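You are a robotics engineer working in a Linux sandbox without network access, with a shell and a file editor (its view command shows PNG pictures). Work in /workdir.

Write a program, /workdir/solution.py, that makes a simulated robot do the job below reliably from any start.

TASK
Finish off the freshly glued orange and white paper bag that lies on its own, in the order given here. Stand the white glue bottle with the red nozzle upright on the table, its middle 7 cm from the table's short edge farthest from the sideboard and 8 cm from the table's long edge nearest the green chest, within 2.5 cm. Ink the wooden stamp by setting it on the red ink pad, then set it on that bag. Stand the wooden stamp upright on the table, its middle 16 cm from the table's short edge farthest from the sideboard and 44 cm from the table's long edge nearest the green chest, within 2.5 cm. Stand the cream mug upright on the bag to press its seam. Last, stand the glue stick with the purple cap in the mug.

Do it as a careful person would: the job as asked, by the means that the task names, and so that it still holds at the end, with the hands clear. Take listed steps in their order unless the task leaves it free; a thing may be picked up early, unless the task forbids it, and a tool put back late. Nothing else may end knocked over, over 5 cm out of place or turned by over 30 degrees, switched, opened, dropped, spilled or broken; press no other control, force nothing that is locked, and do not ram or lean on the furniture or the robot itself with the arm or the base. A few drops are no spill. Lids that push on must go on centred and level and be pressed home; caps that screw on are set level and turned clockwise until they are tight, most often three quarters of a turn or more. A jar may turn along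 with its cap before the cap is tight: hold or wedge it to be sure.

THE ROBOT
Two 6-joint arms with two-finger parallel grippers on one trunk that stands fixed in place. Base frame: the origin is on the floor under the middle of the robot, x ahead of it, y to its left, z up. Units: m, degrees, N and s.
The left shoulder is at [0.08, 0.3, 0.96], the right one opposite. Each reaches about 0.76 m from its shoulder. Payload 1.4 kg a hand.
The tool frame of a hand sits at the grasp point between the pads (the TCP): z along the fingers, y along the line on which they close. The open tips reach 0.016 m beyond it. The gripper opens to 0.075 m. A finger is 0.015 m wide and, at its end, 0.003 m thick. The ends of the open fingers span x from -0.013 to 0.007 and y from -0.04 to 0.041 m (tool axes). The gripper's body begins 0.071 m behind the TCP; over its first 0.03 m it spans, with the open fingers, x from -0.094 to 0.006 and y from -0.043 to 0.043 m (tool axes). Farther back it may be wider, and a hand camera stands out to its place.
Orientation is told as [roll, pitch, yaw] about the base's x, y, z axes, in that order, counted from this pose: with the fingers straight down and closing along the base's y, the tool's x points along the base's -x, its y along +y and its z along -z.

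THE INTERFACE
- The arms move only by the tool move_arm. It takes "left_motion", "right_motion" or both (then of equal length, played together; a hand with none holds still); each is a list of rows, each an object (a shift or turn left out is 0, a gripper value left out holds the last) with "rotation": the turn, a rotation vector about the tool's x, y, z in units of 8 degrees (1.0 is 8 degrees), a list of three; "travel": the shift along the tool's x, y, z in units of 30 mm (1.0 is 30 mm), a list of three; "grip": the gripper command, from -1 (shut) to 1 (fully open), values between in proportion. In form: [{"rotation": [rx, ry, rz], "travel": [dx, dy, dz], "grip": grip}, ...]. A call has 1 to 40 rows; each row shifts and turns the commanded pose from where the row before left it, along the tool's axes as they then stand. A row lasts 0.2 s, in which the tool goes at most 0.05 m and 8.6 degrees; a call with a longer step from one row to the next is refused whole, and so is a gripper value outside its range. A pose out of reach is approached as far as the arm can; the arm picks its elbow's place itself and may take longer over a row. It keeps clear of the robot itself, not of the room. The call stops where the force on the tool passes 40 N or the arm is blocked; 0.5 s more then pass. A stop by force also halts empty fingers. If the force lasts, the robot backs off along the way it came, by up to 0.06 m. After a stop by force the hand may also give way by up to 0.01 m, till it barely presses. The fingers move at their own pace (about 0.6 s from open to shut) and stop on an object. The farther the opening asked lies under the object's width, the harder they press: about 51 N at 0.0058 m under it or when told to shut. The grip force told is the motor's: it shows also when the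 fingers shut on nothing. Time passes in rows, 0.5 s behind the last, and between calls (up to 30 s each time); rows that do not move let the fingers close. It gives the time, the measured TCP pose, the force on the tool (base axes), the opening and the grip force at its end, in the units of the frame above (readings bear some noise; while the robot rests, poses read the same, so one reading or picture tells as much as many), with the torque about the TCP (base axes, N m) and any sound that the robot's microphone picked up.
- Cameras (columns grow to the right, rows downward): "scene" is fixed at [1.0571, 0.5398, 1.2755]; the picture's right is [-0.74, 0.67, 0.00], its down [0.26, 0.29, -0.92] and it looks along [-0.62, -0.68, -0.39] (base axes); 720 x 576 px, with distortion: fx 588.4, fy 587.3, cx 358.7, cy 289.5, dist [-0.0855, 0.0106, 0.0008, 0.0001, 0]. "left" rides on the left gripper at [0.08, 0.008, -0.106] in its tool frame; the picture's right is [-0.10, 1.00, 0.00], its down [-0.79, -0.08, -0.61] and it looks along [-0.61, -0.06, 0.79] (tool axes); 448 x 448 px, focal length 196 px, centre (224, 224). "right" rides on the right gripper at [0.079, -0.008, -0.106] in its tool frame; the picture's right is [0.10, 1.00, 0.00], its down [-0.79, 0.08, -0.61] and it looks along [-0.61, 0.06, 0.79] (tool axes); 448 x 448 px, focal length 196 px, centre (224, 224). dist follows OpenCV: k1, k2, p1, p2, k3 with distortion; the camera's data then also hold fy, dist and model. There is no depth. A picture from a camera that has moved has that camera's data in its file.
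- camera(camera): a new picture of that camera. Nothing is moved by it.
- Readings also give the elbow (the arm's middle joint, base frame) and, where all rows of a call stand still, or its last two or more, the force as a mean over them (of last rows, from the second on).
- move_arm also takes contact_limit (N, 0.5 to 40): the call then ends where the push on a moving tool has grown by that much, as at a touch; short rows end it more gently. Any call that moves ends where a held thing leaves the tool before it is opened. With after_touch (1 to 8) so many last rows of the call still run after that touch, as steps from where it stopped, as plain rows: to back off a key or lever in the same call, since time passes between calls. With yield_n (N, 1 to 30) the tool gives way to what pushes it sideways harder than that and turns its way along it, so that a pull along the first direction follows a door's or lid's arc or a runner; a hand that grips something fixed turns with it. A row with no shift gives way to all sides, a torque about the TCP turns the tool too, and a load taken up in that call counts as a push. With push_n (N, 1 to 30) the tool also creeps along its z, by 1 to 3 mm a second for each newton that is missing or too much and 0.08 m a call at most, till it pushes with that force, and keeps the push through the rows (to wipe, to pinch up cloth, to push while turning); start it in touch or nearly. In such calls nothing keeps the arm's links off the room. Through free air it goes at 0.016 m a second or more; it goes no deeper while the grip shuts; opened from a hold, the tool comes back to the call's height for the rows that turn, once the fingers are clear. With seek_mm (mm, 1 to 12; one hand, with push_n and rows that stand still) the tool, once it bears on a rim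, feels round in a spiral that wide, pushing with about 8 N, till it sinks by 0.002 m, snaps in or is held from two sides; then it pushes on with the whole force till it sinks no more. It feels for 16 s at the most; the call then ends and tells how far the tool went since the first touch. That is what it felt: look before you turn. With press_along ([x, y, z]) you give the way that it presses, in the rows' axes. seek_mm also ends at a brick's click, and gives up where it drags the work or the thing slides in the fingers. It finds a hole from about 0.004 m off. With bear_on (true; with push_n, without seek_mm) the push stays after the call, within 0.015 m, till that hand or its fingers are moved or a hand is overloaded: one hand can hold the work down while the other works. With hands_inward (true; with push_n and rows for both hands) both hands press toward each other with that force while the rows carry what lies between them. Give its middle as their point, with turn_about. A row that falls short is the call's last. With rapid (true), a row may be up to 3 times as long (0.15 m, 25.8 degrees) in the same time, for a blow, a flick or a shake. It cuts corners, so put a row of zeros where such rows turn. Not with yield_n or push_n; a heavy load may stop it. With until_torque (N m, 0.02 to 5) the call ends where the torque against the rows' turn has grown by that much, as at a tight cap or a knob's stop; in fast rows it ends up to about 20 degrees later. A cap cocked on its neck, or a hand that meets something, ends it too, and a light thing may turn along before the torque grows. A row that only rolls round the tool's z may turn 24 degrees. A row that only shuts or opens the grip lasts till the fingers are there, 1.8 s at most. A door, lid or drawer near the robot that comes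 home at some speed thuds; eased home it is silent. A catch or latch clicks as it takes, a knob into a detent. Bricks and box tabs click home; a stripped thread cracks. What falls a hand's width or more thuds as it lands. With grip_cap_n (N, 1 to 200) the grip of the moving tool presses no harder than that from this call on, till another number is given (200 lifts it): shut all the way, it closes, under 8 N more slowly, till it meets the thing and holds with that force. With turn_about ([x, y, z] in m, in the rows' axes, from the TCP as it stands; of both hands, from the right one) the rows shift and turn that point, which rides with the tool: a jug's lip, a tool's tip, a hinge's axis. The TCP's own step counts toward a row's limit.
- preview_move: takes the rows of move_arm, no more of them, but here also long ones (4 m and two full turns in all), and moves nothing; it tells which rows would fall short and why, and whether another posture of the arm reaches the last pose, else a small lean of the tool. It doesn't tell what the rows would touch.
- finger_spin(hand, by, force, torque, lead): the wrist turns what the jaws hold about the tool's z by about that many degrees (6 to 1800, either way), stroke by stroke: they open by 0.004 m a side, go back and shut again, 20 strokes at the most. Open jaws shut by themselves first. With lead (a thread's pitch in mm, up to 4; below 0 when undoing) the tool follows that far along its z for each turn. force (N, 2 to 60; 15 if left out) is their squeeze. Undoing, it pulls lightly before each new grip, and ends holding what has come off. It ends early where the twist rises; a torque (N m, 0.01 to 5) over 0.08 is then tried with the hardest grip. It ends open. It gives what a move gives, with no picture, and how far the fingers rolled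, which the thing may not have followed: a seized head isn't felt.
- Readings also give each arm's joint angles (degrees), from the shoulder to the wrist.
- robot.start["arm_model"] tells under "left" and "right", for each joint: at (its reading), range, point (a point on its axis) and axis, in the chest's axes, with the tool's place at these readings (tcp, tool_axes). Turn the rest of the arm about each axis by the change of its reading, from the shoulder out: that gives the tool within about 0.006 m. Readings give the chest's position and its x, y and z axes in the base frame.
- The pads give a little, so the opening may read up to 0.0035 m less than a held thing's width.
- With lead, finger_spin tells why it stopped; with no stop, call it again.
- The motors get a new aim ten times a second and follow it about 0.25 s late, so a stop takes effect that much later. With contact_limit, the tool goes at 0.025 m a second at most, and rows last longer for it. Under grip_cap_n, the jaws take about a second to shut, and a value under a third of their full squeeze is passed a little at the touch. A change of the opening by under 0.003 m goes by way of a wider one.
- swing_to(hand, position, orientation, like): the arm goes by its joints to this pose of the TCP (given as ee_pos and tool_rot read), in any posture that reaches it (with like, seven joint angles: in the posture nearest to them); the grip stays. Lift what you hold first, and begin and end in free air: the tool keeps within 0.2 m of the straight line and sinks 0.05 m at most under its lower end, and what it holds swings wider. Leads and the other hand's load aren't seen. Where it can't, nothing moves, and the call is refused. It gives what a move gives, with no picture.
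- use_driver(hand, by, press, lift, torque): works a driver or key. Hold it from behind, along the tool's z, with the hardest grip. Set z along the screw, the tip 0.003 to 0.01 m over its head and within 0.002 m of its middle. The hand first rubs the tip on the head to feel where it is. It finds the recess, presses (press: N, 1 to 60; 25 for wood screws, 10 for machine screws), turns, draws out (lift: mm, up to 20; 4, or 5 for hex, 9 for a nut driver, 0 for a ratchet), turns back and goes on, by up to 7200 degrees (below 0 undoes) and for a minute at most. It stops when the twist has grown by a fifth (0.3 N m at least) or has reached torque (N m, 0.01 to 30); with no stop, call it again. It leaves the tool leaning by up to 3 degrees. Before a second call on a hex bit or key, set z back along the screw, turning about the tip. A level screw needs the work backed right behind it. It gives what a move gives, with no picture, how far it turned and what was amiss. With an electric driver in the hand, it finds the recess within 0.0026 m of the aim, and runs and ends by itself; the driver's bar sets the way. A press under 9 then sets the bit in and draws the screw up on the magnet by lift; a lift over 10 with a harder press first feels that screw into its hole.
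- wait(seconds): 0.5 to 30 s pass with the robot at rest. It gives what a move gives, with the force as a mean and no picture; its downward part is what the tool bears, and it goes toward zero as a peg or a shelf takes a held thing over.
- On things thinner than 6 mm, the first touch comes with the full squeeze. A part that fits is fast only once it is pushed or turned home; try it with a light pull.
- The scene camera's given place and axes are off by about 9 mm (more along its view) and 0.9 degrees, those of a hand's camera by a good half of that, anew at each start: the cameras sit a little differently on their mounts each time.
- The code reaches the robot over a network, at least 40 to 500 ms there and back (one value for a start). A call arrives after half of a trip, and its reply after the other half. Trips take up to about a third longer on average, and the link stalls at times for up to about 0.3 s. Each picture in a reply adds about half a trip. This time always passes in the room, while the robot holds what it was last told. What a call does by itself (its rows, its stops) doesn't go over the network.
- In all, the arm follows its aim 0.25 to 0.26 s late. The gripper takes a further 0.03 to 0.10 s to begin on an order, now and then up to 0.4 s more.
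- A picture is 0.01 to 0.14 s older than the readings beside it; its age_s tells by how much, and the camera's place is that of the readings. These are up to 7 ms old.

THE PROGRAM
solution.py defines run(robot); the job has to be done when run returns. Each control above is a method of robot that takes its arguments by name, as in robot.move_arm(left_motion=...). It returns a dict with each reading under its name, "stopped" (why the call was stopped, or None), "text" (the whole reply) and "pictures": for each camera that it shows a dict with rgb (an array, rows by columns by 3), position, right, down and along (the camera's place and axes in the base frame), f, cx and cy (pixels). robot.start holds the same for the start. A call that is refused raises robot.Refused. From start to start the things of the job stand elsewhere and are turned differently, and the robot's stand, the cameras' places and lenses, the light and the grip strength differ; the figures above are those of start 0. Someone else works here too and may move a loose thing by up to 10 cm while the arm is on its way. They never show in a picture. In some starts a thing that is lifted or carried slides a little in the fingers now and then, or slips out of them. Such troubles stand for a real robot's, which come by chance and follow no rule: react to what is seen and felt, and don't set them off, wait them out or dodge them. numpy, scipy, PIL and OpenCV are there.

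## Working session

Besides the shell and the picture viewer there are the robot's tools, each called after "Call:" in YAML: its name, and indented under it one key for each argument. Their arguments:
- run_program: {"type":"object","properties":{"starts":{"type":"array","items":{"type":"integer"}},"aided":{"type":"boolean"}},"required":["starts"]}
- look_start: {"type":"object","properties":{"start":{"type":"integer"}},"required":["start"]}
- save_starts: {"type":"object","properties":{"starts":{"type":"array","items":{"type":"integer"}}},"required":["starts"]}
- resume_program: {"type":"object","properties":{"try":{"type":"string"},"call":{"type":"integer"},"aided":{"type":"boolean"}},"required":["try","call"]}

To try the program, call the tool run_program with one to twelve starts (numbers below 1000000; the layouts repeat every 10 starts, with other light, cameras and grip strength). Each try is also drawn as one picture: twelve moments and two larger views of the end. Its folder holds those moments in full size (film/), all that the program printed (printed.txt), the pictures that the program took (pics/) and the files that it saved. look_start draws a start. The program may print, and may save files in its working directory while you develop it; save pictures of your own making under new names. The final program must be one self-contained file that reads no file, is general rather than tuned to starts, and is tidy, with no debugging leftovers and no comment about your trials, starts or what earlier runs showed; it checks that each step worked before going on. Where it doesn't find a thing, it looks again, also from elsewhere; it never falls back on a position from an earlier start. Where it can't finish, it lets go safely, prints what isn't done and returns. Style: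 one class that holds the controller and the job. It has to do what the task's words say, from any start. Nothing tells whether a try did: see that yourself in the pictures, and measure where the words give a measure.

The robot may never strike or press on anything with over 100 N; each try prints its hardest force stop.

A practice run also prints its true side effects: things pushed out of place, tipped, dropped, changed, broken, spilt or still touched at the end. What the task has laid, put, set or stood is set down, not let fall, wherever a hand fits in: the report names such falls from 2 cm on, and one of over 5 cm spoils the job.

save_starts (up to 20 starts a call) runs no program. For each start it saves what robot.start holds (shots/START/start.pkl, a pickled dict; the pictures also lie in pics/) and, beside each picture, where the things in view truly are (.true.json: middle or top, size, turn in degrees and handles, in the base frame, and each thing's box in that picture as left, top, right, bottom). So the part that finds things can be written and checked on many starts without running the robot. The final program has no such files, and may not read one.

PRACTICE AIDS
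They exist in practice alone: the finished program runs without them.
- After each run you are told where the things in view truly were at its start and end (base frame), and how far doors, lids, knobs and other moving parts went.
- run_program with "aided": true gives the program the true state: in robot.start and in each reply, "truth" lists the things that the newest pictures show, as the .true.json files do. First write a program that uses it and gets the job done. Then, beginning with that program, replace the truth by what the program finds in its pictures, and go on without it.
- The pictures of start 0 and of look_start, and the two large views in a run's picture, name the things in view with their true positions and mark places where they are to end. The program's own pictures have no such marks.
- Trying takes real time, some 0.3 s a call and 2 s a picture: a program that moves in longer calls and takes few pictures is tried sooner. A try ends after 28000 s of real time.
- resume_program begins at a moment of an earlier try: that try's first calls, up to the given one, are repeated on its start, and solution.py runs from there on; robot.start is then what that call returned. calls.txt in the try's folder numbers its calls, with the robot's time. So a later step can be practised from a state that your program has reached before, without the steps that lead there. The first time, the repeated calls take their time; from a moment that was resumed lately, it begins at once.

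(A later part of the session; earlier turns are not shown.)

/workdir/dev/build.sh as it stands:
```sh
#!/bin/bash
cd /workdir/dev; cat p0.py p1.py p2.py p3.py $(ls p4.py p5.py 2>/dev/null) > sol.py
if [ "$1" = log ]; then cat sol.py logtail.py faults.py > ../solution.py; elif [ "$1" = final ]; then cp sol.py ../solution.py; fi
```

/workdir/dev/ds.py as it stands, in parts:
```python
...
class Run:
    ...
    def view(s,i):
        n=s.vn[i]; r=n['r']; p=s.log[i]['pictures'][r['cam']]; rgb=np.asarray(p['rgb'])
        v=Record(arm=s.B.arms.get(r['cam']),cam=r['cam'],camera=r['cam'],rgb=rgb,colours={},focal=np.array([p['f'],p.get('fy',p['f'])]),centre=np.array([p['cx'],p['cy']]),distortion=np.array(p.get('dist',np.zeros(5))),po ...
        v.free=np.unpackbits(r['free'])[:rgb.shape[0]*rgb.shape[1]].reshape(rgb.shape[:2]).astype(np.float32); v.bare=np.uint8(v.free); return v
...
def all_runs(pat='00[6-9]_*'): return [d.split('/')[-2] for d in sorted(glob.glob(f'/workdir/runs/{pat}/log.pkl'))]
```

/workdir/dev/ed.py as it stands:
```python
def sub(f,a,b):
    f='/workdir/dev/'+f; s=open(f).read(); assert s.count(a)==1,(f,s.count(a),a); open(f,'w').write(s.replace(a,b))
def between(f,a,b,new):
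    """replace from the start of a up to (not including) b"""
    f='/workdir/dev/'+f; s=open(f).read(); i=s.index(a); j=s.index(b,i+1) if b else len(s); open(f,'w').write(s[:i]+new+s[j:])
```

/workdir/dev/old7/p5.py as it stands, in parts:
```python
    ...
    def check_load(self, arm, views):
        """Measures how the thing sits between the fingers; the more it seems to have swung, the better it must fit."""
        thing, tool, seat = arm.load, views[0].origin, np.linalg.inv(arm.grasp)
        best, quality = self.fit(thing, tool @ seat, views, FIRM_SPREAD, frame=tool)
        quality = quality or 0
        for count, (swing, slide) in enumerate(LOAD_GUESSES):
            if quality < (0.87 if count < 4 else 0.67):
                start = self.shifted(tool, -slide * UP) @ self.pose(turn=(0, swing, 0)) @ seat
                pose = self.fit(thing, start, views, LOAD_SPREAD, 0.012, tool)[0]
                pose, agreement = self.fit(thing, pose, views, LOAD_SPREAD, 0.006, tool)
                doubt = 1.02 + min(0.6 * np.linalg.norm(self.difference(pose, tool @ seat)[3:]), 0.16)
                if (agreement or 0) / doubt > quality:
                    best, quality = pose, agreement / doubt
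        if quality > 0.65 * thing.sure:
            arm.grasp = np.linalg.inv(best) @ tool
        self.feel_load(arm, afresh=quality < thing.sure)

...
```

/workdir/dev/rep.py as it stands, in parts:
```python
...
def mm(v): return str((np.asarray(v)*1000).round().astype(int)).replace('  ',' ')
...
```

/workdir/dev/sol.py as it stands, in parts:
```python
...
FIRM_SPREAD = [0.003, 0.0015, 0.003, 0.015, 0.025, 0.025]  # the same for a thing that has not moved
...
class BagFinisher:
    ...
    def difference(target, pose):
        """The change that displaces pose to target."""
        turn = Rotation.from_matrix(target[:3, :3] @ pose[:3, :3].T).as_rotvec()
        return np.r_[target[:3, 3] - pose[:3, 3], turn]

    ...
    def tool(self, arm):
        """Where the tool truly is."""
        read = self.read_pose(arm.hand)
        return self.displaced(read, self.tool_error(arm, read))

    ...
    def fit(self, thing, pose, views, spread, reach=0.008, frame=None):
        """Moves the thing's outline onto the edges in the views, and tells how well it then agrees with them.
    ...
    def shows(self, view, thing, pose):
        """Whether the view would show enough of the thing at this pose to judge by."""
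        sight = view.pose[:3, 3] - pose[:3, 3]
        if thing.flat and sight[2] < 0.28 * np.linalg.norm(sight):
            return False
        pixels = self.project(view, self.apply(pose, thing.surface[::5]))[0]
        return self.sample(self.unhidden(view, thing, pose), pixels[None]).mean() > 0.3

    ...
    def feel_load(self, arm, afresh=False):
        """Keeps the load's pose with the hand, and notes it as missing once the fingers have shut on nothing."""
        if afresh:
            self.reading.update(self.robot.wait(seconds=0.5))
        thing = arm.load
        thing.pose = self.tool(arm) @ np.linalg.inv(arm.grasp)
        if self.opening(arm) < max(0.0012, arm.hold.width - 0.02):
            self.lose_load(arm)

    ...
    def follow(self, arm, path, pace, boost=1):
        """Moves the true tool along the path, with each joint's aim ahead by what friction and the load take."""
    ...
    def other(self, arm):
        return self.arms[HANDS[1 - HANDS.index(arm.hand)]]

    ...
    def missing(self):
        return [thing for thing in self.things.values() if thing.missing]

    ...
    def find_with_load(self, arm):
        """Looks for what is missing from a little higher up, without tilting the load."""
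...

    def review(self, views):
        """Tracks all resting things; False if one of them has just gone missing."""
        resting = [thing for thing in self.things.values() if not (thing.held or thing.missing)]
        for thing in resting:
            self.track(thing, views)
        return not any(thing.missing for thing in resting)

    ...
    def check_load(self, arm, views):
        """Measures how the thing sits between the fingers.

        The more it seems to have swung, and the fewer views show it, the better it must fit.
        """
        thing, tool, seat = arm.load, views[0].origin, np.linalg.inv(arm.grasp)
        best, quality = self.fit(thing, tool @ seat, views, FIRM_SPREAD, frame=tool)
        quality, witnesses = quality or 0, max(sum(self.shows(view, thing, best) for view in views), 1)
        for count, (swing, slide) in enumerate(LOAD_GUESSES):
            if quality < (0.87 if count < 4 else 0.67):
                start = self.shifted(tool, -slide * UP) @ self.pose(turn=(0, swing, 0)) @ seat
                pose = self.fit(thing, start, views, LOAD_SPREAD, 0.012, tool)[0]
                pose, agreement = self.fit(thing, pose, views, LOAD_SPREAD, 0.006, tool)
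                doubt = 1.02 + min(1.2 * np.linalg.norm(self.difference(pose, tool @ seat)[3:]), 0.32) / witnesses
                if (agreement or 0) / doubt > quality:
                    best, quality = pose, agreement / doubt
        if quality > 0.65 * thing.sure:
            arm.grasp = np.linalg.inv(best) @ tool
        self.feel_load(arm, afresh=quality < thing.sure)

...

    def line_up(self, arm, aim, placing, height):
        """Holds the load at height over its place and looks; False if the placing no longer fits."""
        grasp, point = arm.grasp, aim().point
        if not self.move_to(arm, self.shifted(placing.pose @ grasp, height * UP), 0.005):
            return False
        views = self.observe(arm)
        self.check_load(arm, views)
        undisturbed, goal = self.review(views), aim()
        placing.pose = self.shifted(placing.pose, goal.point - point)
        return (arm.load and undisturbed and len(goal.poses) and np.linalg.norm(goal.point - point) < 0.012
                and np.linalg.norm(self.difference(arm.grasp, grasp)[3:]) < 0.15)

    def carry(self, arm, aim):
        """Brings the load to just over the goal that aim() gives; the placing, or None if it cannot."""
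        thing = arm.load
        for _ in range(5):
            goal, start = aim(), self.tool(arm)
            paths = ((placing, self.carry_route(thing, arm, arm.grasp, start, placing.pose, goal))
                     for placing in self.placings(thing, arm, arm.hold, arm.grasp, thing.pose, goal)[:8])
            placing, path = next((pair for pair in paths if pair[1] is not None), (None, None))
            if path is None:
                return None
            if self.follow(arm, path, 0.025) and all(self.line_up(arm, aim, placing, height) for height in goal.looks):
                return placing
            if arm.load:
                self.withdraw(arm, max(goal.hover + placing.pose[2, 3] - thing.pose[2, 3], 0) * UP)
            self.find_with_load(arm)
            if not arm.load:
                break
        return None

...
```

View /workdir/dev/a.png

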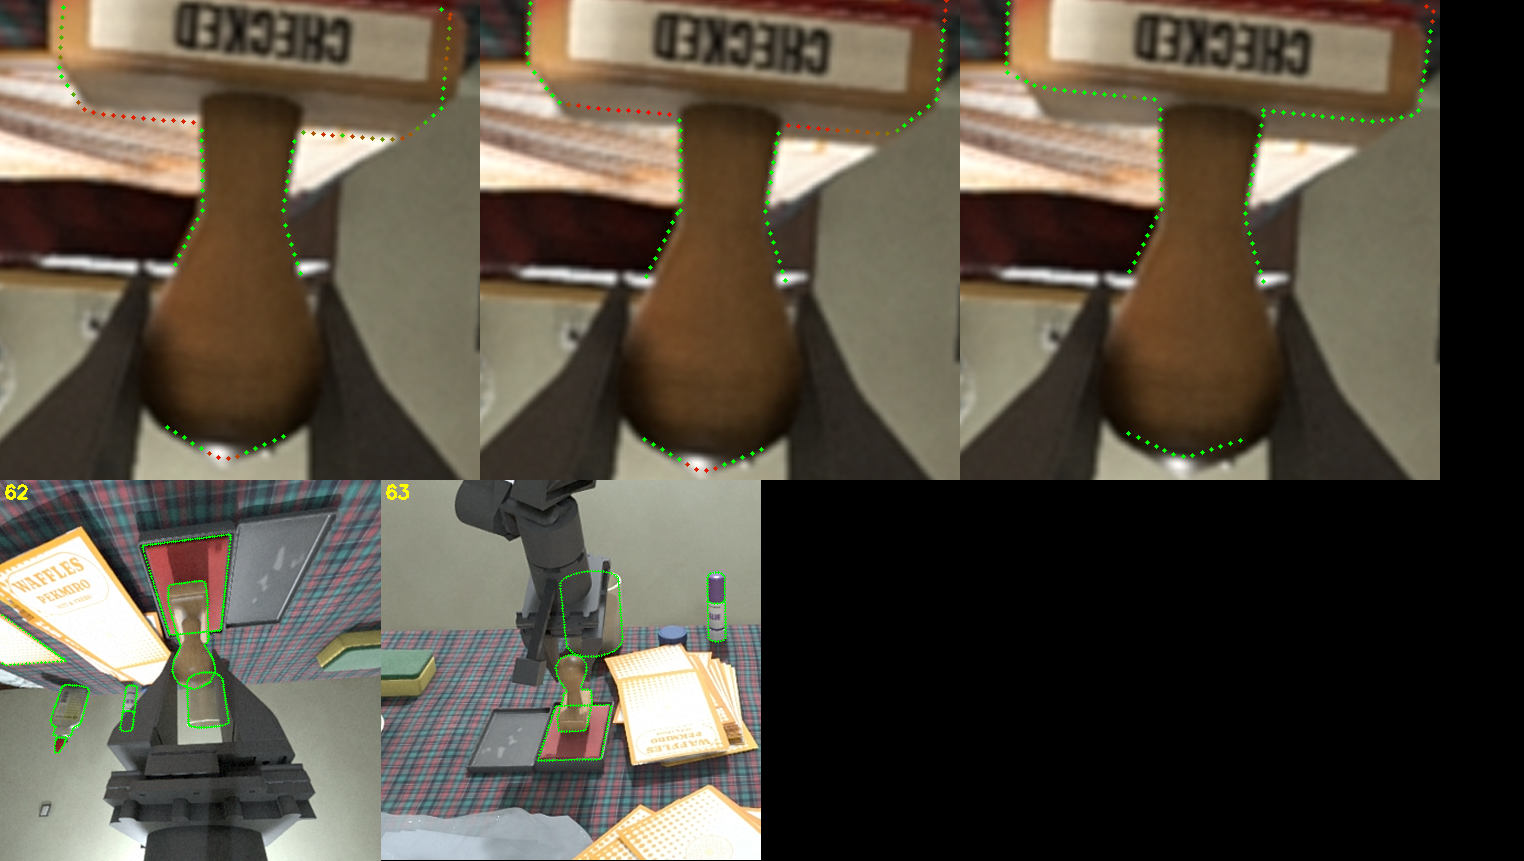

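```bash
cd /workdir; export OMP_NUM_THREADS=1 OPENBLAS_NUM_THREADS=1; python - <<'E'
import sys; sys.path.insert(0,'/workdir/dev')
from ed import *
sub('p5.py','''        The more it seems to have swung, and the fewer views show it, the better it must fit.
''','''        The more it seems to have swung, the better it must fit. The hand camera alone is a poor judge of that.
''')
sub('p5.py','''        quality, witnesses = quality or 0, max(sum(self.shows(view, thing, best) for view in views), 1)
''','''        quality, witnessed = quality or 0, all(self.shows(view, thing, best) for view in views)
''')
sub('p5.py','''            if quality < (0.87 if count < 4 else 0.67):''','''            if quality < (0.45 if not witnessed else 0.87 if count < 4 else 0.67):''')
sub('p5.py','''min(1.2 * np.linalg.norm(self.difference(pose, tool @ seat)[3:]), 0.32) / witnesses''','''min(0.6 * np.linalg.norm(self.difference(pose, tool @ seat)[3:]), 0.16)''')
sub('p5.py','''    def review(self, views):
        """Tracks all resting things; False if one of them has just gone missing."""
        resting = [thing for thing in self.things.values() if not (thing.held or thing.missing)]''','''    def review(self, views, spared=()):
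        """Tracks all resting things but the spared ones; False if one of them has just gone missing."""
        resting = [thing for thing in self.things.values() if not (thing.held or thing.missing or thing.name in spared)]''')
sub('p5.py','''    def line_up(self, arm, aim, placing, height):''','''    def line_up(self, arm, aim, placing, height, spared):''')
sub('p5.py','''        undisturbed, goal = self.review(views), aim()''','''        undisturbed, goal = self.review(views, spared), aim()''')
sub('p5.py','''        thing = arm.load
        for _ in range(5):
            goal, start''','''        thing, sought = arm.load, []
        for _ in range(5):
            goal, start''')
sub('p5.py','''            if self.follow(arm, path, 0.025) and all(self.line_up(arm, aim, placing, height) for height in goal.looks):
                return placing
''','''            looks = (self.line_up(arm, aim, placing, height, sought) for height in goal.looks)
            if self.follow(arm, path, 0.025) and all(looks):
                return placing
''')
sub('p5.py','''            self.find_with_load(arm)
''','''            sought += [other.name for other in self.missing() if other.name != goal.support]
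            self.find_with_load(arm)
''')
E
dev/build.sh log; awk 'length>120' dev/sol.py; cat dev/faults.py
cat > dev/z12.py <<'E'
# how often only one view shows the load, and the firm agreement then
from ds import *
out=[]
for run in all_runs('01[2-8]_*')[int(sys.argv[1])::2]:
    try: R=Run(run)
    except Exception: continue
    B=R.B
    for j,n in enumerate(R.notes):
        if n['name']!='check_load': continue
        tv=[m for m in R.notes[:j] if m['name']=='take_view'][-2:]; h=tv[0]['r']['cam']; G=tv[0]['grasps'][h]; k=n['thing'] or tv[0]['thing']
        if k is None or G is None or n['grasps'][h] is None: continue
        V=[R.view(m['n']-1) for m in tv]; t=B.things[k]; tool=V[0].origin; P=tool@np.linalg.inv(G)
        for nm,x in B.things.items(): x.pose=n['poses'][nm]
        s=[bool(B.shows(v,t,P)) for v in V]; out.append((k,*s))
        if not all(s):
            firm,q=B.fit(t,P,V,FIRM_SPREAD,frame=tool); new=tool@np.linalg.inv(n['grasps'][h]); d=B.difference(new,firm)
            if k!='mug' or np.linalg.norm(d[3:])>.03: print(run,n['n'],k,s,round(q or 0,2),'then moved',mm(d[:3]),round(np.degrees(np.linalg.norm(d[3:]))))
import collections; print(collections.Counter(out))
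E
(timeout 500 python dev/z12.py 0 > /tmp/a0.txt &); timeout 500 python dev/z12.py 1 > /tmp/a1.txt; sleep 15; cat /tmp/a0.txt /tmp/a1.txt | cut -c1-330 | tail -40
```

```text
# ---- development fault injection (not part of the final program)
import os as _os
_start = int(_os.getcwd().rsplit('start', 1)[1]) if 'start' in _os.getcwd() else 0
_rng = np.random.default_rng(_start)
_todo = []
if 1000 <= _start < 3000:
    _steps = ['stand the glue b', 'ink the stamp', 'stamp the bag', 'stand the stamp ', 'stand the mug on', 'stand the glue s']
    _todo = [('move', _steps[i]) for i in _rng.permutation(6)[:3]] + [('support', _steps[_rng.choice([1, 2, 4, 5])])]
    if _start >= 2000: _todo = [('drop', _steps[[0, _rng.integers(1, 4), 4, 5][_start // 100 % 4]])]
_now = {'step': None, 'carry': False}
def _note(self, text):
    self.robot.log[0].setdefault('notes', []).append({'name': 'fault', 'n0': len(self.robot.log), 'n': len(self.robot.log), 'r': text, 'thing': None})
def _fake_move(self, thing):
    for _ in range(200):
        a, d = _rng.uniform(0, 7), _rng.uniform(0.025, 0.1)
        P = self.displaced(thing.pose, np.array([d * np.cos(a), d * np.sin(a), 0, 0, 0, _rng.uniform(-.3, .3)]))
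        others = self.obstacles(thing.name, *(['bag', 'ink pad'] if not thing.flat else []))
        if (self.apply(np.linalg.inv(self.table) @ P, thing.surface)[:, :2].min() > 0.0 and (thing.flat or self.load_clearance(thing, P[None], others)[0] > -0.002)
                and min(np.linalg.norm(P[:2, 3] - arm.base[:2]) for arm in self.arms.values()) < 0.64):
            _note(self, f'belief of {thing.name} shifted {((P - thing.pose)[:2, 3] * 1000).round()}'); thing.pose = P; return
_attempt, _carry, _follow = BagFinisher.attempt, BagFinisher.carry, BagFinisher.follow
def _attempt2(self, step):
    _now['step'] = step.text[:16]
    if ('move', _now['step']) in _todo:
        _todo.remove(('move', _now['step'])); _fake_move(self, step.thing)
    return _attempt(self, step)
def _carry2(self, arm, aim):
    if ('support', _now['step']) in _todo and aim().support:
        _todo.remove(('support', _now['step'])); _fake_move(self, self.things[aim().support])
    _now['carry'] = True
    return _carry(self, arm, aim)
def _follow2(self, arm, path, pace, boost=1):
    first, _now['carry'] = _now['carry'], False
    if first and ('drop', _now['step']) in _todo:
        _todo.remove(('drop', _now['step'])); k = max(1, int(len(path) * _rng.uniform(0.05, 0.95)))
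        _follow(self, arm, path[:k], pace, boost); _note(self, f'drop {arm.load.name} at {k}/{len(path)} z{self.apply(arm.load.pose, arm.load.surface)[:, 2].min():.3f}')
        g = float(np.clip(2 * (arm.hold.width + 0.022) / FULL_OPENING - 1, -1, 1))
        self.robot.move_arm(**{arm.hand + '_motion': [{'grip': g}, {}, {}]})
        self.reading.update(self.robot.move_arm(**{arm.hand + '_motion': [{'grip': -1}, {}]}))
        self.feel_load(arm, afresh=True)
        return False
    return _follow(self, arm, path, pace, boost)
BagFinisher.attempt, BagFinisher.carry, BagFinisher.follow = _attempt2, _carry2, _follow2
012_start203 39 glue bottle [True, False] 0.62 then moved [-2 1 -4] 3
012_start203 114 stamp [True, False] 0.76 then moved [0 0 0] 0
012_start308 64 glue bottle [True, False] 0.81 then moved [0 0 0] 0
012_start308 143 stamp [True, False] 0.86 then moved [0 0 0] 0
017_start7620 38 glue bottle [True, False] 0.63 then moved [-3 0 -6] 4
017_start7620 96 stamp [True, False] 0.63 then moved [ -1 -11  1] 18
017_start7620 125 stamp [True, False] 0.77 then moved [0 0 0] 0
018_start7620 39 glue bottle [True, False] 0.6 then moved [-2 0 -4] 2
018_start7620 93 stamp [True, False] 0.59 then moved [0 0 0] 0
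018_start7620 114 stamp [True, False] 0.56 then moved [ 0 -4 0] 9
018_start7620 138 stamp [True, False] 0.62 then moved [0 0 0] 0
Counter({('stamp', True, True): 115, ('glue stick', True, True): 54, ('glue bottle', True, True): 40, ('mug', True, True): 39, ('stamp', True, False): 7, ('glue bottle', True, False): 4})
012_start305 63 stamp [True, False] 0.91 then moved [0 0 0] 0
018_start7621 139 stamp [True, False] 0.82 then moved [0 0 0] 0
018_start8021 115 stamp [True, False] 0.91 then moved [0 0 0] 0
Counter({('stamp', True, True): 107, ('glue stick', True, True): 52, ('glue bottle', True, True): 40, ('mug', True, True): 37, ('stamp', True, False): 3})
```

```bash
cd /workdir && ls && cat dev/build.sh && wc -l dev/p*.py solution.py
```

```text
dev
pics
runs
shots
solution.py
start0
#!/bin/bash
cd /workdir/dev; cat p0.py p1.py p2.py p3.py $(ls p4.py p5.py 2>/dev/null) > sol.py
if [ "$1" = log ]; then cat sol.py logtail.py faults.py > ../solution.py; elif [ "$1" = final ]; then cp sol.py ../solution.py; fi
   139 dev/p0.py
   236 dev/p1.py
   344 dev/p2.py
   368 dev/p3.py
   249 dev/p4.py
   519 dev/p5.py
  1950 solution.py
  3805 total
```

```bash
cd /workdir && dev/build.sh log && python -c "import ast;ast.parse(open('solution.py').read())" && diff -r dev/old7 dev --brief | grep -v "Only in"; for f in p0 p1 p2 p3 p4 p5; do diff dev/old7/$f.py dev/$f.py; done
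```

```text
Files dev/old7/p2.py and dev/p2.py differ
Files dev/old7/p5.py and dev/p5.py differ
288a289,300
>     def keep_better(self, views, earlier):
>         """Reconciles the matches, or goes back to the earlier ones if the pictures agreed better under those."""
>         self.reconcile(views)
>         merit = sum(self.correlate(self.plan_view(view), 2, EDGE_WEIGHT)[1].max((1, 2)).sum() for view in views)
>         if earlier is None or merit > 0.985 * earlier.merit:
>             return Record(merit=merit, matched=list(self.matched), pairs=[view.pairs for view in self.matched])
>         self.matched = list(earlier.matched)
>         for view, pairs in zip(earlier.matched, earlier.pairs):
>             view.pairs = pairs
>         self.reconcile(views)
>         return earlier
> 
319a332,333
>         self.matched, best = [], None
>         self.adjust()
322c336
<         for doubt in (1, 0.6):
---
>         for doubt, lead in ((1, 8), (0.6, 1.5)):
324,325c338,339
<             self.matched = [view for view in views if self.search_view(view) > 1.5 and self.match_view(view)]
<             self.reconcile(views)
---
>             self.matched = [view for view in views if self.search_view(view) > lead and self.match_view(view)]
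>             best = self.keep_better(views, best)
329c343
<             self.reconcile(views)
---
>             best = self.keep_better(views, best)
167a168,178
>     def find_all(self, views):
>         """Finds the cloth and every thing afresh; False as soon as one is not to be found."""
>         self.map_cloth(views)
>         for thing in self.things.values():
>             thing.pose, thing.missing = None, True
>         for thing in self.things.values():
>             self.find(thing, views)
>             if thing.missing:
>                 return False
>         return True
> 
187c198
<             for arm in self.uncalibrated():
---
>             for arm in self.uncalibrated() or self.arms.values():
194c205
<             if not self.uncalibrated():
---
>             if not self.uncalibrated() and self.find_all(views + [scene]):
197c208,209
<             raise RuntimeError("I cannot match the cameras' pictures")
---
>             raise RuntimeError("I cannot match the cameras' pictures" if self.uncalibrated()
>                                else f"I cannot find the {self.missing()[0].name}")
199,203d210
<         self.map_cloth(views)
<         for thing in self.things.values():
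<             self.find(thing, views)
<             if thing.missing:
<                 raise RuntimeError(f"I cannot find the {thing.name}")
233,235c240,242
<     def review(self, views):
<         """Tracks all resting things; False if one of them has just gone missing."""
<         resting = [thing for thing in self.things.values() if not (thing.held or thing.missing)]
---
>     def review(self, views, spared=()):
>         """Tracks all resting things but the spared ones; False if one of them has just gone missing."""
>         resting = [thing for thing in self.things.values() if not (thing.held or thing.missing or thing.name in spared)]
250c257,260
<         """Measures how the thing sits between the fingers; the more it seems to have swung, the better it must fit."""
---
>         """Measures how the thing sits between the fingers.
> 
>         The more it seems to have swung, the better it must fit. The hand camera alone is a poor judge of that.
>         """
253c263
<         quality = quality or 0
---
>         quality, witnessed = quality or 0, all(self.shows(view, thing, best) for view in views)
255c265
<             if quality < (0.87 if count < 4 else 0.67):
---
>             if quality < (0.45 if not witnessed else 0.87 if count < 4 else 0.67):
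327c337
<     def line_up(self, arm, aim, placing, height):
---
>     def line_up(self, arm, aim, placing, height, spared):
334c344
<         undisturbed, goal = self.review(views), aim()
---
>         undisturbed, goal = self.review(views, spared), aim()
341c351
<         thing = arm.load
---
>         thing, sought = arm.load, []
349c359,360
<             if self.follow(arm, path, 0.025) and all(self.line_up(arm, aim, placing, height) for height in goal.looks):
---
>             looks = (self.line_up(arm, aim, placing, height, sought) for height in goal.looks)
>             if self.follow(arm, path, 0.025) and all(looks):
352a364
>             sought += [other.name for other in self.missing() if other.name != goal.support]
```

Call:
run_program:
  starts: [7620,7621,8058,8073]
  aided: true

```text
start 7620: the program ran to its end; ended at 326 s after 203 calls; force stops 0; side effects: none; picture: runs/019_start7620/film.png
truly, at the start (base frame, m): glue bottle middle [0.403, -0.238, 0.765], turned -87.0 degrees; rubber stamp middle [0.71, 0.074, 0.789], turned 0.0 degrees; ink pad top [0.653, -0.023, 0.764], turned -90.0 degrees; folded bag blank middle [0.379, -0.047, 0.751], its own corners [[0.348, 0.037, 0.751], [0.345, -0.112, 0.751], [0.33, -0.125, 0.751], [0.334, 0.038, 0.751]], 49% lying open; mug middle [0.759, -0.274, 0.797], turned 8.0 degrees; glue stick middle [0.531, -0.273, 0.798], turned 109.0 degrees; pressed-flat bag blank middle [0.422, 0.299, 0.754], its own corners [[0.517, 0.281, 0.754], [0.398, 0.392, 0.754], [0.328, 0.317, 0.754], [0.447, 0.206, 0.754]], 100% lying open; printed sheet middle [0.425, 0.253, 0.753], its own corners [[0.326, 0.372, 0.753], [0.298, 0.164, 0.753], [0.524, 0.134, 0.752], [0.552, 0.343, 0.752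]], 100% lying open; printed sheet middle [0.426, 0.252, 0.753], its own corners [[0.326, 0.371, 0.753], [0.3, 0.162, 0.753], [0.526, 0.134, 0.753], [0.552, 0.343, 0.753]], 100% lying open; printed sheet middle [0.43, 0.256, 0.752], its own corners [[0.333, 0.377, 0.752], [0.302, 0.169, 0.752], [0.527, 0.136, 0.752], [0.558, 0.343, 0.751]], 100% lying open; printed sheet middle [0.419, 0.244, 0.75], its own corners [[0.314, 0.358, 0.75], [0.297, 0.149, 0.75], [0.524, 0.131, 0.75], [0.541, 0.34, 0.75]], 100% lying open; plain sheet middle [0.413, 0.433, 0.808], its own corners [[0.288, 0.411, 0.797], [0.477, 0.322, 0.811], [0.539, 0.455, 0.799], [0.349, 0.544, 0.812]], 100% lying open; drink sachet middle [0.491, 0.414, 0.798], turned -91.0 degrees; pressed-flat bag blank middle [0.47, 0.206, 0.761], its own corners [[0.374, 0.213, 0.763], [0.505, 0.117, 0.762], [0.566, 0.199, 0.757], [0.435, 0.296, 0.758]], 100% lying open; pressed-flat bag blank middle [0.462, 0.192, 0.761], its own corners [[0.367, 0.207, 0.762], [0.49, 0.1, 0.762], [0.557, 0.178, 0.757], [0.434, 0.285, 0.757]], 100% lying open; pressed-flat bag blank middle [0.459, 0.189, 0.76], its own corners [[0.363, 0.193, 0.761], [0.497, 0.101, 0.761], [0.555, 0.185, 0.756], [0.421, 0.278, 0.757]], 100% lying open
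truly, at the end (base frame, m): glue bottle middle [0.372, -0.24, 0.799], turned 166.0 degrees; rubber stamp middle [0.728, -0.148, 0.789], turned -59.0 degrees; ink pad top [0.653, -0.023, 0.764], turned -90.0 degrees; folded bag blank middle [0.384, -0.048, 0.75], its own corners [[0.352, 0.036, 0.751], [0.352, -0.113, 0.751], [0.337, -0.127, 0.751], [0.338, 0.036, 0.751]], 49% lying open; mug middle [0.4, -0.028, 0.798], turned 56.0 degrees; glue stick middle [0.386, -0.041, 0.806], turned 132.0 degrees; plain sheet middle [0.413, 0.433, 0.808], its own corners [[0.288, 0.411, 0.797], [0.477, 0.322, 0.811], [0.539, 0.455, 0.799], [0.349, 0.544, 0.812]], 100% lying open; glue nozzle middle [0.372, -0.24, 0.868], turned to 0.0 degrees (shut 0.0, open 180.0); glue cap middle [0.372, -0.24, 0.849], turned 166.0 degrees; drink sachet middle [0.491, 0.414, 0.798], turned -91.0 degrees; wooden bowl middle [0.51, 0.502, 0.781], turned -90.0 degrees; pressed-flat bag blank middle [0.422, 0.299, 0.754], its own corners [[0.517, 0.281, 0.754], [0.398, 0.392, 0.754], [0.328, 0.317, 0.754], [0.447, 0.206, 0.754]], 100% lying open; wooden stick middle [0.562, 0.579, 0.82], turned -22.0 degrees; printed sheet middle [0.425, 0.253, 0.753], its own corners [[0.326, 0.372, 0.753], [0.298, 0.164, 0.753], [0.524, 0.134, 0.752], [0.552, 0.343, 0.752]], 100% lying open; printed sheet middle [0.426, 0.252, 0.753], its own corners [[0.326, 0.371, 0.753], [0.3, 0.162, 0.753], [0.526, 0.134, 0.753], [0.552, 0.343, 0.753]], 100% lying open; printed sheet middle [0.428, 0.251, 0.752], its own corners [[0.327, 0.369, 0.752], [0.303, 0.16, 0.752], [0.529, 0.134, 0.752], [0.553, 0.343, 0.752]], 100% lying open
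truly, parts that move: glue nozzle turns from 0 (shut) to 180 (open) degrees: -0 at the start, -0 to -0 on the way, 0 at the end
calls 204 real 803

start 7621: the program ran to its end; ended at 368 s after 204 calls; force stops 0; side effects: none; picture: runs/019_start7621/film.png
truly, at the start (base frame, m): glue bottle middle [0.488, 0.082, 0.765], turned -42.0 degrees; rubber stamp middle [0.513, 0.534, 0.789], turned 45.0 degrees; ink pad top [0.513, 0.411, 0.764], turned -45.0 degrees; folded bag blank middle [0.337, 0.199, 0.751], its own corners [[0.255, 0.237, 0.751], [0.358, 0.13, 0.751], [0.357, 0.109, 0.751], [0.245, 0.228, 0.751]], 49% lying open; mug middle [0.691, 0.244, 0.797], turned -50.0 degrees; glue stick middle [0.568, 0.128, 0.798], turned -155.0 degrees; pressed-flat bag blank middle [0.225, 0.359, 0.754], its own corners [[0.219, 0.262, 0.752], [0.314, 0.394, 0.754], [0.231, 0.455, 0.754], [0.135, 0.323, 0.755]], 100% lying open; pressed-flat bag blank middle [0.225, 0.358, 0.753], its own corners [[0.222, 0.262, 0.751], [0.314, 0.396, 0.753], [0.229, 0.455, 0.754], [0.137, 0.32, 0.754]], 100% lying open; pressed-flat bag blank middle [0.232, 0.392, 0.757], its own corners [[0.191, 0.305, 0.757], [0.329, 0.392, 0.756], [0.274, 0.479, 0.754], [0.136, 0.392, 0.756]], 100% lying open; pressed-flat bag blank middle [0.241, 0.391, 0.755], its own corners [[0.233, 0.295, 0.753], [0.33, 0.426, 0.754], [0.248, 0.487, 0.754], [0.151, 0.357, 0.756]], 100% lying open; pressed-flat bag blank middle [0.262, 0.442, 0.768], its own corners [[0.174, 0.402, 0.77], [0.335, 0.38, 0.768], [0.349, 0.481, 0.763], [0.188, 0.504, 0.766]], 100% lying open; top blank of the fanned pile middle [0.267, 0.443, 0.769], its own corners [[0.179, 0.426, 0.771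], [0.325, 0.399, 0.769], [0.336, 0.382, 0.77], [0.176, 0.412, 0.772]], 52% lying open; pressed-flat bag blank middle [0.229, 0.421, 0.759], its own corners [[0.16, 0.353, 0.76], [0.32, 0.387, 0.759], [0.298, 0.488, 0.755], [0.139, 0.454, 0.756]], 100% lying open; pressed-flat bag blank middle [0.231, 0.42, 0.758], its own corners [[0.165, 0.349, 0.759], [0.323, 0.39, 0.758], [0.297, 0.49, 0.754], [0.139, 0.449, 0.755]], 100% lying open; pressed-flat bag blank middle [0.226, 0.423, 0.76], its own corners [[0.155, 0.358, 0.761], [0.315, 0.387, 0.761], [0.297, 0.488, 0.756], [0.137, 0.459, 0.757]], 100% lying open; pressed-flat bag blank middle [0.226, 0.428, 0.761], its own corners [[0.148, 0.37, 0.762], [0.311, 0.382, 0.762], [0.303, 0.485, 0.757], [0.141, 0.473, 0.757]], 100% lying open
truly, at the end (base frame, m): glue bottle middle [0.467, 0.057, 0.799], turned 12.0 degrees; rubber stamp middle [0.652, 0.377, 0.789], turned -30.0 degrees; ink pad top [0.513, 0.411, 0.764], turned -45.0 degrees; folded bag blank middle [0.331, 0.202, 0.75], its own corners [[0.25, 0.241, 0.751], [0.352, 0.132, 0.751], [0.35, 0.112, 0.751], [0.24, 0.232, 0.751]], 50% lying open; mug middle [0.325, 0.195, 0.798], turned -121.0 degrees; glue stick middle [0.329, 0.214, 0.806], turned -136.0 degrees; pressed-flat bag blank middle [0.27, 0.471, 0.765], its own corners [[0.184, 0.426, 0.769], [0.347, 0.412, 0.765], [0.356, 0.515, 0.759], [0.193, 0.529, 0.764]], 100% lying open; top blank of the fanned pile middle [0.267, 0.443, 0.769], its own corners [[0.179, 0.426, 0.771], [0.325, 0.399, 0.769], [0.336, 0.382, 0.77], [0.176, 0.412, 0.772]], 52% lying open; pressed-flat bag blank middle [0.262, 0.442, 0.768], its own corners [[0.174, 0.402, 0.77], [0.335, 0.38, 0.768], [0.349, 0.481,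 0.763], [0.188, 0.504, 0.766]], 100% lying open; pressed-flat bag blank middle [0.287, 0.484, 0.762], its own corners [[0.21, 0.426, 0.767], [0.373, 0.439, 0.76], [0.364, 0.542, 0.755], [0.202, 0.529, 0.761]], 100% lying open; pressed-flat bag blank middle [0.251, 0.442, 0.764], its own corners [[0.171, 0.388, 0.766], [0.334, 0.393, 0.764], [0.331, 0.496, 0.758], [0.168, 0.491, 0.762]], 100% lying open; pressed-flat bag blank middle [0.237, 0.438, 0.763], its own corners [[0.158, 0.383, 0.764], [0.321, 0.39, 0.764], [0.317, 0.492, 0.758], [0.154, 0.486, 0.76]], 100% lying open; pressed-flat bag blank middle [0.226, 0.428, 0.761], its own corners [[0.148, 0.37, 0.762], [0.311, 0.382, 0.762], [0.303, 0.485, 0.757], [0.141, 0.473, 0.757]], 100% lying open; pressed-flat bag blank middle [0.226, 0.423, 0.76], its own corners [[0.155, 0.358, 0.761], [0.315, 0.387, 0.761], [0.297, 0.488, 0.756], [0.137, 0.459, 0.757]], 100% lying open; pressed-flat bag blank middle [0.229, 0.421, 0.759], its own corners [[0.16, 0.353, 0.76], [0.32, 0.387, 0.759], [0.298, 0.488, 0.755], [0.139, 0.454, 0.756]], 100% lying open; pressed-flat bag blank middle [0.231, 0.42, 0.758], its own corners [[0.165, 0.349, 0.759], [0.323, 0.39, 0.758], [0.297, 0.49, 0.754], [0.139, 0.449, 0.755]], 100% lying open
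truly, parts that move: glue nozzle turns from 0 (shut) to 180 (open) degrees: -0 at the start, -0 to -0 on the way, 0 at the end
calls 205 real 870

start 8058: the program ran to its end; ended at 419 s after 251 calls; force stops 0; side effects: none; picture: runs/019_start8058/film.png
truly, at the start (base frame, m): glue bottle middle [0.303, -0.238, 0.765], turned -87.0 degrees; rubber stamp middle [0.547, 0.072, 0.789], turned 0.0 degrees; ink pad top [0.553, -0.023, 0.764], turned -90.0 degrees; folded bag blank middle [0.279, -0.047, 0.751], its own corners [[0.248, 0.037, 0.751], [0.245, -0.112, 0.751], [0.23, -0.125, 0.751], [0.234, 0.038, 0.751]], 49% lying open; mug middle [0.614, -0.266, 0.797], turned -94.0 degrees; glue stick middle [0.396, -0.237, 0.798], turned -138.0 degrees; plain sheet middle [0.313, 0.433, 0.808], its own corners [[0.188, 0.411, 0.797], [0.377, 0.322, 0.811], [0.439, 0.455, 0.799], [0.249, 0.544, 0.812]], 100% lying open; glue cap middle [0.254, -0.24, 0.765], turned -87.0 degrees; drink sachet middle [0.391, 0.414, 0.798], turned -91.0 degrees; glue nozzle middle [0.235, -0.242, 0.765], turned to -0.0 degrees (shut 0.0, open 180.0); pressed-flat bag blank middle [0.322, 0.299, 0.754], its own corners [[0.417, 0.281, 0.754], [0.298, 0.392, 0.754], [0.228, 0.317, 0.754], [0.347, 0.206, 0.754]], 100% lying open; drink sachet middle [0.39, 0.412, 0.789], turned -94.0 degrees; printed sheet middle [0.326, 0.252, 0.753], its own corners [[0.226, 0.371, 0.753], [0.2, 0.162, 0.753], [0.426, 0.134, 0.753], [0.452, 0.343, 0.753]], 100% lying open; printed sheet middle [0.325, 0.253, 0.753], its own corners [[0.226, 0.372, 0.753], [0.198, 0.164, 0.753], [0.424, 0.134, 0.752], [0.452, 0.343, 0.752]], 100% lying open; printed sheet middle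 [0.33, 0.256, 0.752], its own corners [[0.233, 0.377, 0.752], [0.202, 0.169, 0.752], [0.427, 0.136, 0.752], [0.458, 0.343, 0.751]], 100% lying open; printed sheet middle [0.328, 0.251, 0.752], its own corners [[0.227, 0.369, 0.752], [0.203, 0.16, 0.752], [0.429, 0.134, 0.752], [0.453, 0.343, 0.752]], 100% lying open
truly, at the end (base frame, m): glue bottle middle [0.265, -0.24, 0.799], turned -168.0 degrees; rubber stamp middle [0.627, -0.156, 0.789], turned 180.0 degrees; ink pad top [0.553, -0.023, 0.764], turned -90.0 degrees; folded bag blank middle [0.281, -0.046, 0.75], its own corners [[0.254, 0.04, 0.751], [0.245, -0.109, 0.751], [0.229, -0.122, 0.751], [0.24, 0.041, 0.751]], 50% lying open; mug middle [0.3, -0.055, 0.798], turned -28.0 degrees; glue stick middle [0.28, -0.05, 0.806], turned -84.0 degrees; plain sheet middle [0.313, 0.433, 0.808], its own corners [[0.188, 0.411, 0.797], [0.377, 0.322, 0.811], [0.439, 0.455, 0.799], [0.249, 0.544, 0.812]], 100% lying open; cracker pack middle [0.328, 0.505, 0.777], turned -15.0 degrees; drink sachet middle [0.391, 0.414, 0.798], turned -91.0 degrees; drink sachet middle [0.39, 0.412, 0.789], turned -94.0 degrees; wafer pack middle [0.402, 0.52, 0.77], turned -25.0 degrees; wooden bowl middle [0.41, 0.502, 0.781], turned -90.0 degrees; wooden stick middle [0.462, 0.579, 0.82], turned -22.0 degrees; glue nozzle middle [0.265, -0.24, 0.868], turned to 0.0 degrees (shut 0.0, open 180.0); glue cap middle [0.265, -0.24, 0.849], turned -168.0 degrees; cake pack middle [0.489, 0.453, 0.781], turned -30.0 degrees
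truly, parts that move: glue nozzle turns from 0 (shut) to 180 (open) degrees: -0 at the start, -0 to -0 on the way, 0 at the end
calls 252 real 1037

start 8073: the program ran to its end; ended at 304 s after 193 calls; force stops 0; side effects: none; picture: runs/019_start8073/film.png
truly, at the start (base frame, m): glue bottle middle [0.353, -0.288, 0.765], turned -87.0 degrees; rubber stamp middle [0.6, 0.02, 0.789], turned 0.0 degrees; ink pad top [0.603, -0.073, 0.764], turned -90.0 degrees; folded bag blank middle [0.329, -0.097, 0.751], its own corners [[0.298, -0.013, 0.751], [0.295, -0.162, 0.751], [0.28, -0.175, 0.751], [0.284, -0.012, 0.751]], 49% lying open; mug middle [0.595, -0.314, 0.797], turned 85.0 degrees; glue stick middle [0.451, -0.341, 0.798], turned -92.0 degrees; plain sheet middle [0.363, 0.383, 0.808], its own corners [[0.238, 0.361, 0.797], [0.427, 0.272, 0.811], [0.489, 0.405, 0.799], [0.299, 0.494, 0.812]], 100% lying open; drink sachet middle [0.441, 0.364, 0.798], turned -91.0 degrees; drink sachet middle [0.44, 0.362, 0.789], turned -94.0 degrees; drink sachet middle [0.439, 0.364, 0.781], turned -88.0 degrees; drink sachet middle [0.438, 0.362, 0.773], turned -91.0 degrees; pressed-flat bag blank middle [0.372, 0.249, 0.754], its own corners [[0.467, 0.231, 0.754], [0.348, 0.343, 0.754], [0.277, 0.267, 0.754], [0.397, 0.156, 0.754]], 100% lying open; drink sachet middle [0.437, 0.364, 0.764], turned -94.0 degrees; glue cap middle [0.304, -0.29, 0.765], turned -87.0 degrees; jar lid middle [0.503, -0.269, 0.775], turned 59.0 degrees; glue nozzle middle [0.285, -0.292, 0.765], turned to -0.0 degrees (shut 0.0, open 180.0)
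truly, at the end (base frame, m): glue bottle middle [0.318, -0.297, 0.799], turned 15.0 degrees; rubber stamp middle [0.68, -0.197, 0.789], turned -103.0 degrees; ink pad top [0.603, -0.073, 0.764], turned -90.0 degrees; folded bag blank middle [0.33, -0.095, 0.75], its own corners [[0.299, -0.011, 0.751], [0.297, -0.16, 0.751], [0.281, -0.174, 0.751], [0.285, -0.011, 0.751]], 49% lying open; mug middle [0.319, -0.083, 0.798], turned 135.0 degrees; glue stick middle [0.332, -0.093, 0.806], turned -73.0 degrees; glue nozzle middle [0.318, -0.296, 0.868], turned to 0.0 degrees (shut 0.0, open 180.0); plain sheet middle [0.363, 0.383, 0.808], its own corners [[0.238, 0.361, 0.797], [0.427, 0.272, 0.811], [0.489, 0.405, 0.799], [0.299, 0.494, 0.812]], 100% lying open; glue cap middle [0.318, -0.297, 0.849], turned 15.0 degrees; cracker pack middle [0.378, 0.455, 0.777], turned -15.0 degrees; wafer pack middle [0.452, 0.47, 0.77], turned -25.0 degrees; drink sachet middle [0.441, 0.364, 0.798], turned -91.0 degrees; drink sachet middle [0.44, 0.362, 0.789], turned -94.0 degrees; wooden bowl middle [0.46, 0.452, 0.781], turned -90.0 degrees; drink sachet middle [0.439, 0.364, 0.781], turned -88.0 degrees; drink sachet middle [0.438, 0.362, 0.773], turned -91.0 degrees
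truly, parts that move: glue nozzle turns from 0 (shut) to 180 (open) degrees: -0 at the start, -0 to -0 on the way, 0 at the end
calls 194 real 749
```

```bash
cd /workdir; export OMP_NUM_THREADS=1 OPENBLAS_NUM_THREADS=1; timeout 200 python dev/rep.py all 019 | cut -c1-200 | head -120
```

```text
##### 019_start7620
  ok [2 0]t0 [-1 1]t0 [ 6 10]t0 [-2 2]t0 [4 4]t0 [-3 3]t0
202 find glue stick looks7 | err[-3 -6 3] tilt 0/0 foot0.757
   calls 204 real 803
##### 019_start7621
  ok [1 0]t0
63 MISSING mug [.51]
63 line_up FALSE
88 find mug looks3 | err[ 6 -8 3] tilt 0/0 foot0.75
  ok [ 1 -2]t0 [10 1]t0 [-5 2]t0 [2 9]t0 [-6 3]t0
203   search glue stick 0.72 was [.0] d[ 20 -36  6]
203 find glue stick looks3 | err[ 15 -20  5] tilt 27/0 foot0.757
   calls 205 real 870
##### 019_start8058
20 PLAN glue bottle right c8.0 lean4>5 ASIDE t3
44 == glue bottle at its place False off[126 302]t90
47 TRUE MOVE top bag of the finished pile [ 7 -9 0] tilt None
47 TRUE MOVE second bag of the finished pile [ 7 -8 0] tilt None
  ok [-5 0]t0 [2 2]t0 [ 8 10]t0 [-3 -6]t0
184 MISSING mug [.46]
187   search mug 0.84 was [.58] d[-10 -14  1]
187 find mug looks3 | err[-13 -7  2] tilt 0/0 foot0.75
187 == stand the mug on the bag False off[-6 -7]t0
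  ok [2 0]t0 [-3 -4]t0
250 find glue stick looks6 | err[-5 0 -5] tilt 0/0 foot0.757
   calls 252 real 1037
##### 019_start8073
  ok [-2 -7]t0 [-1 2]t0 [13 5]t0 [0 3]t0 [ 2 -1]t0 [0 3]t0
192 find glue stick looks7 | err[ 8 -3 4] tilt 0/0 foot0.757
   calls 194 real 749
```

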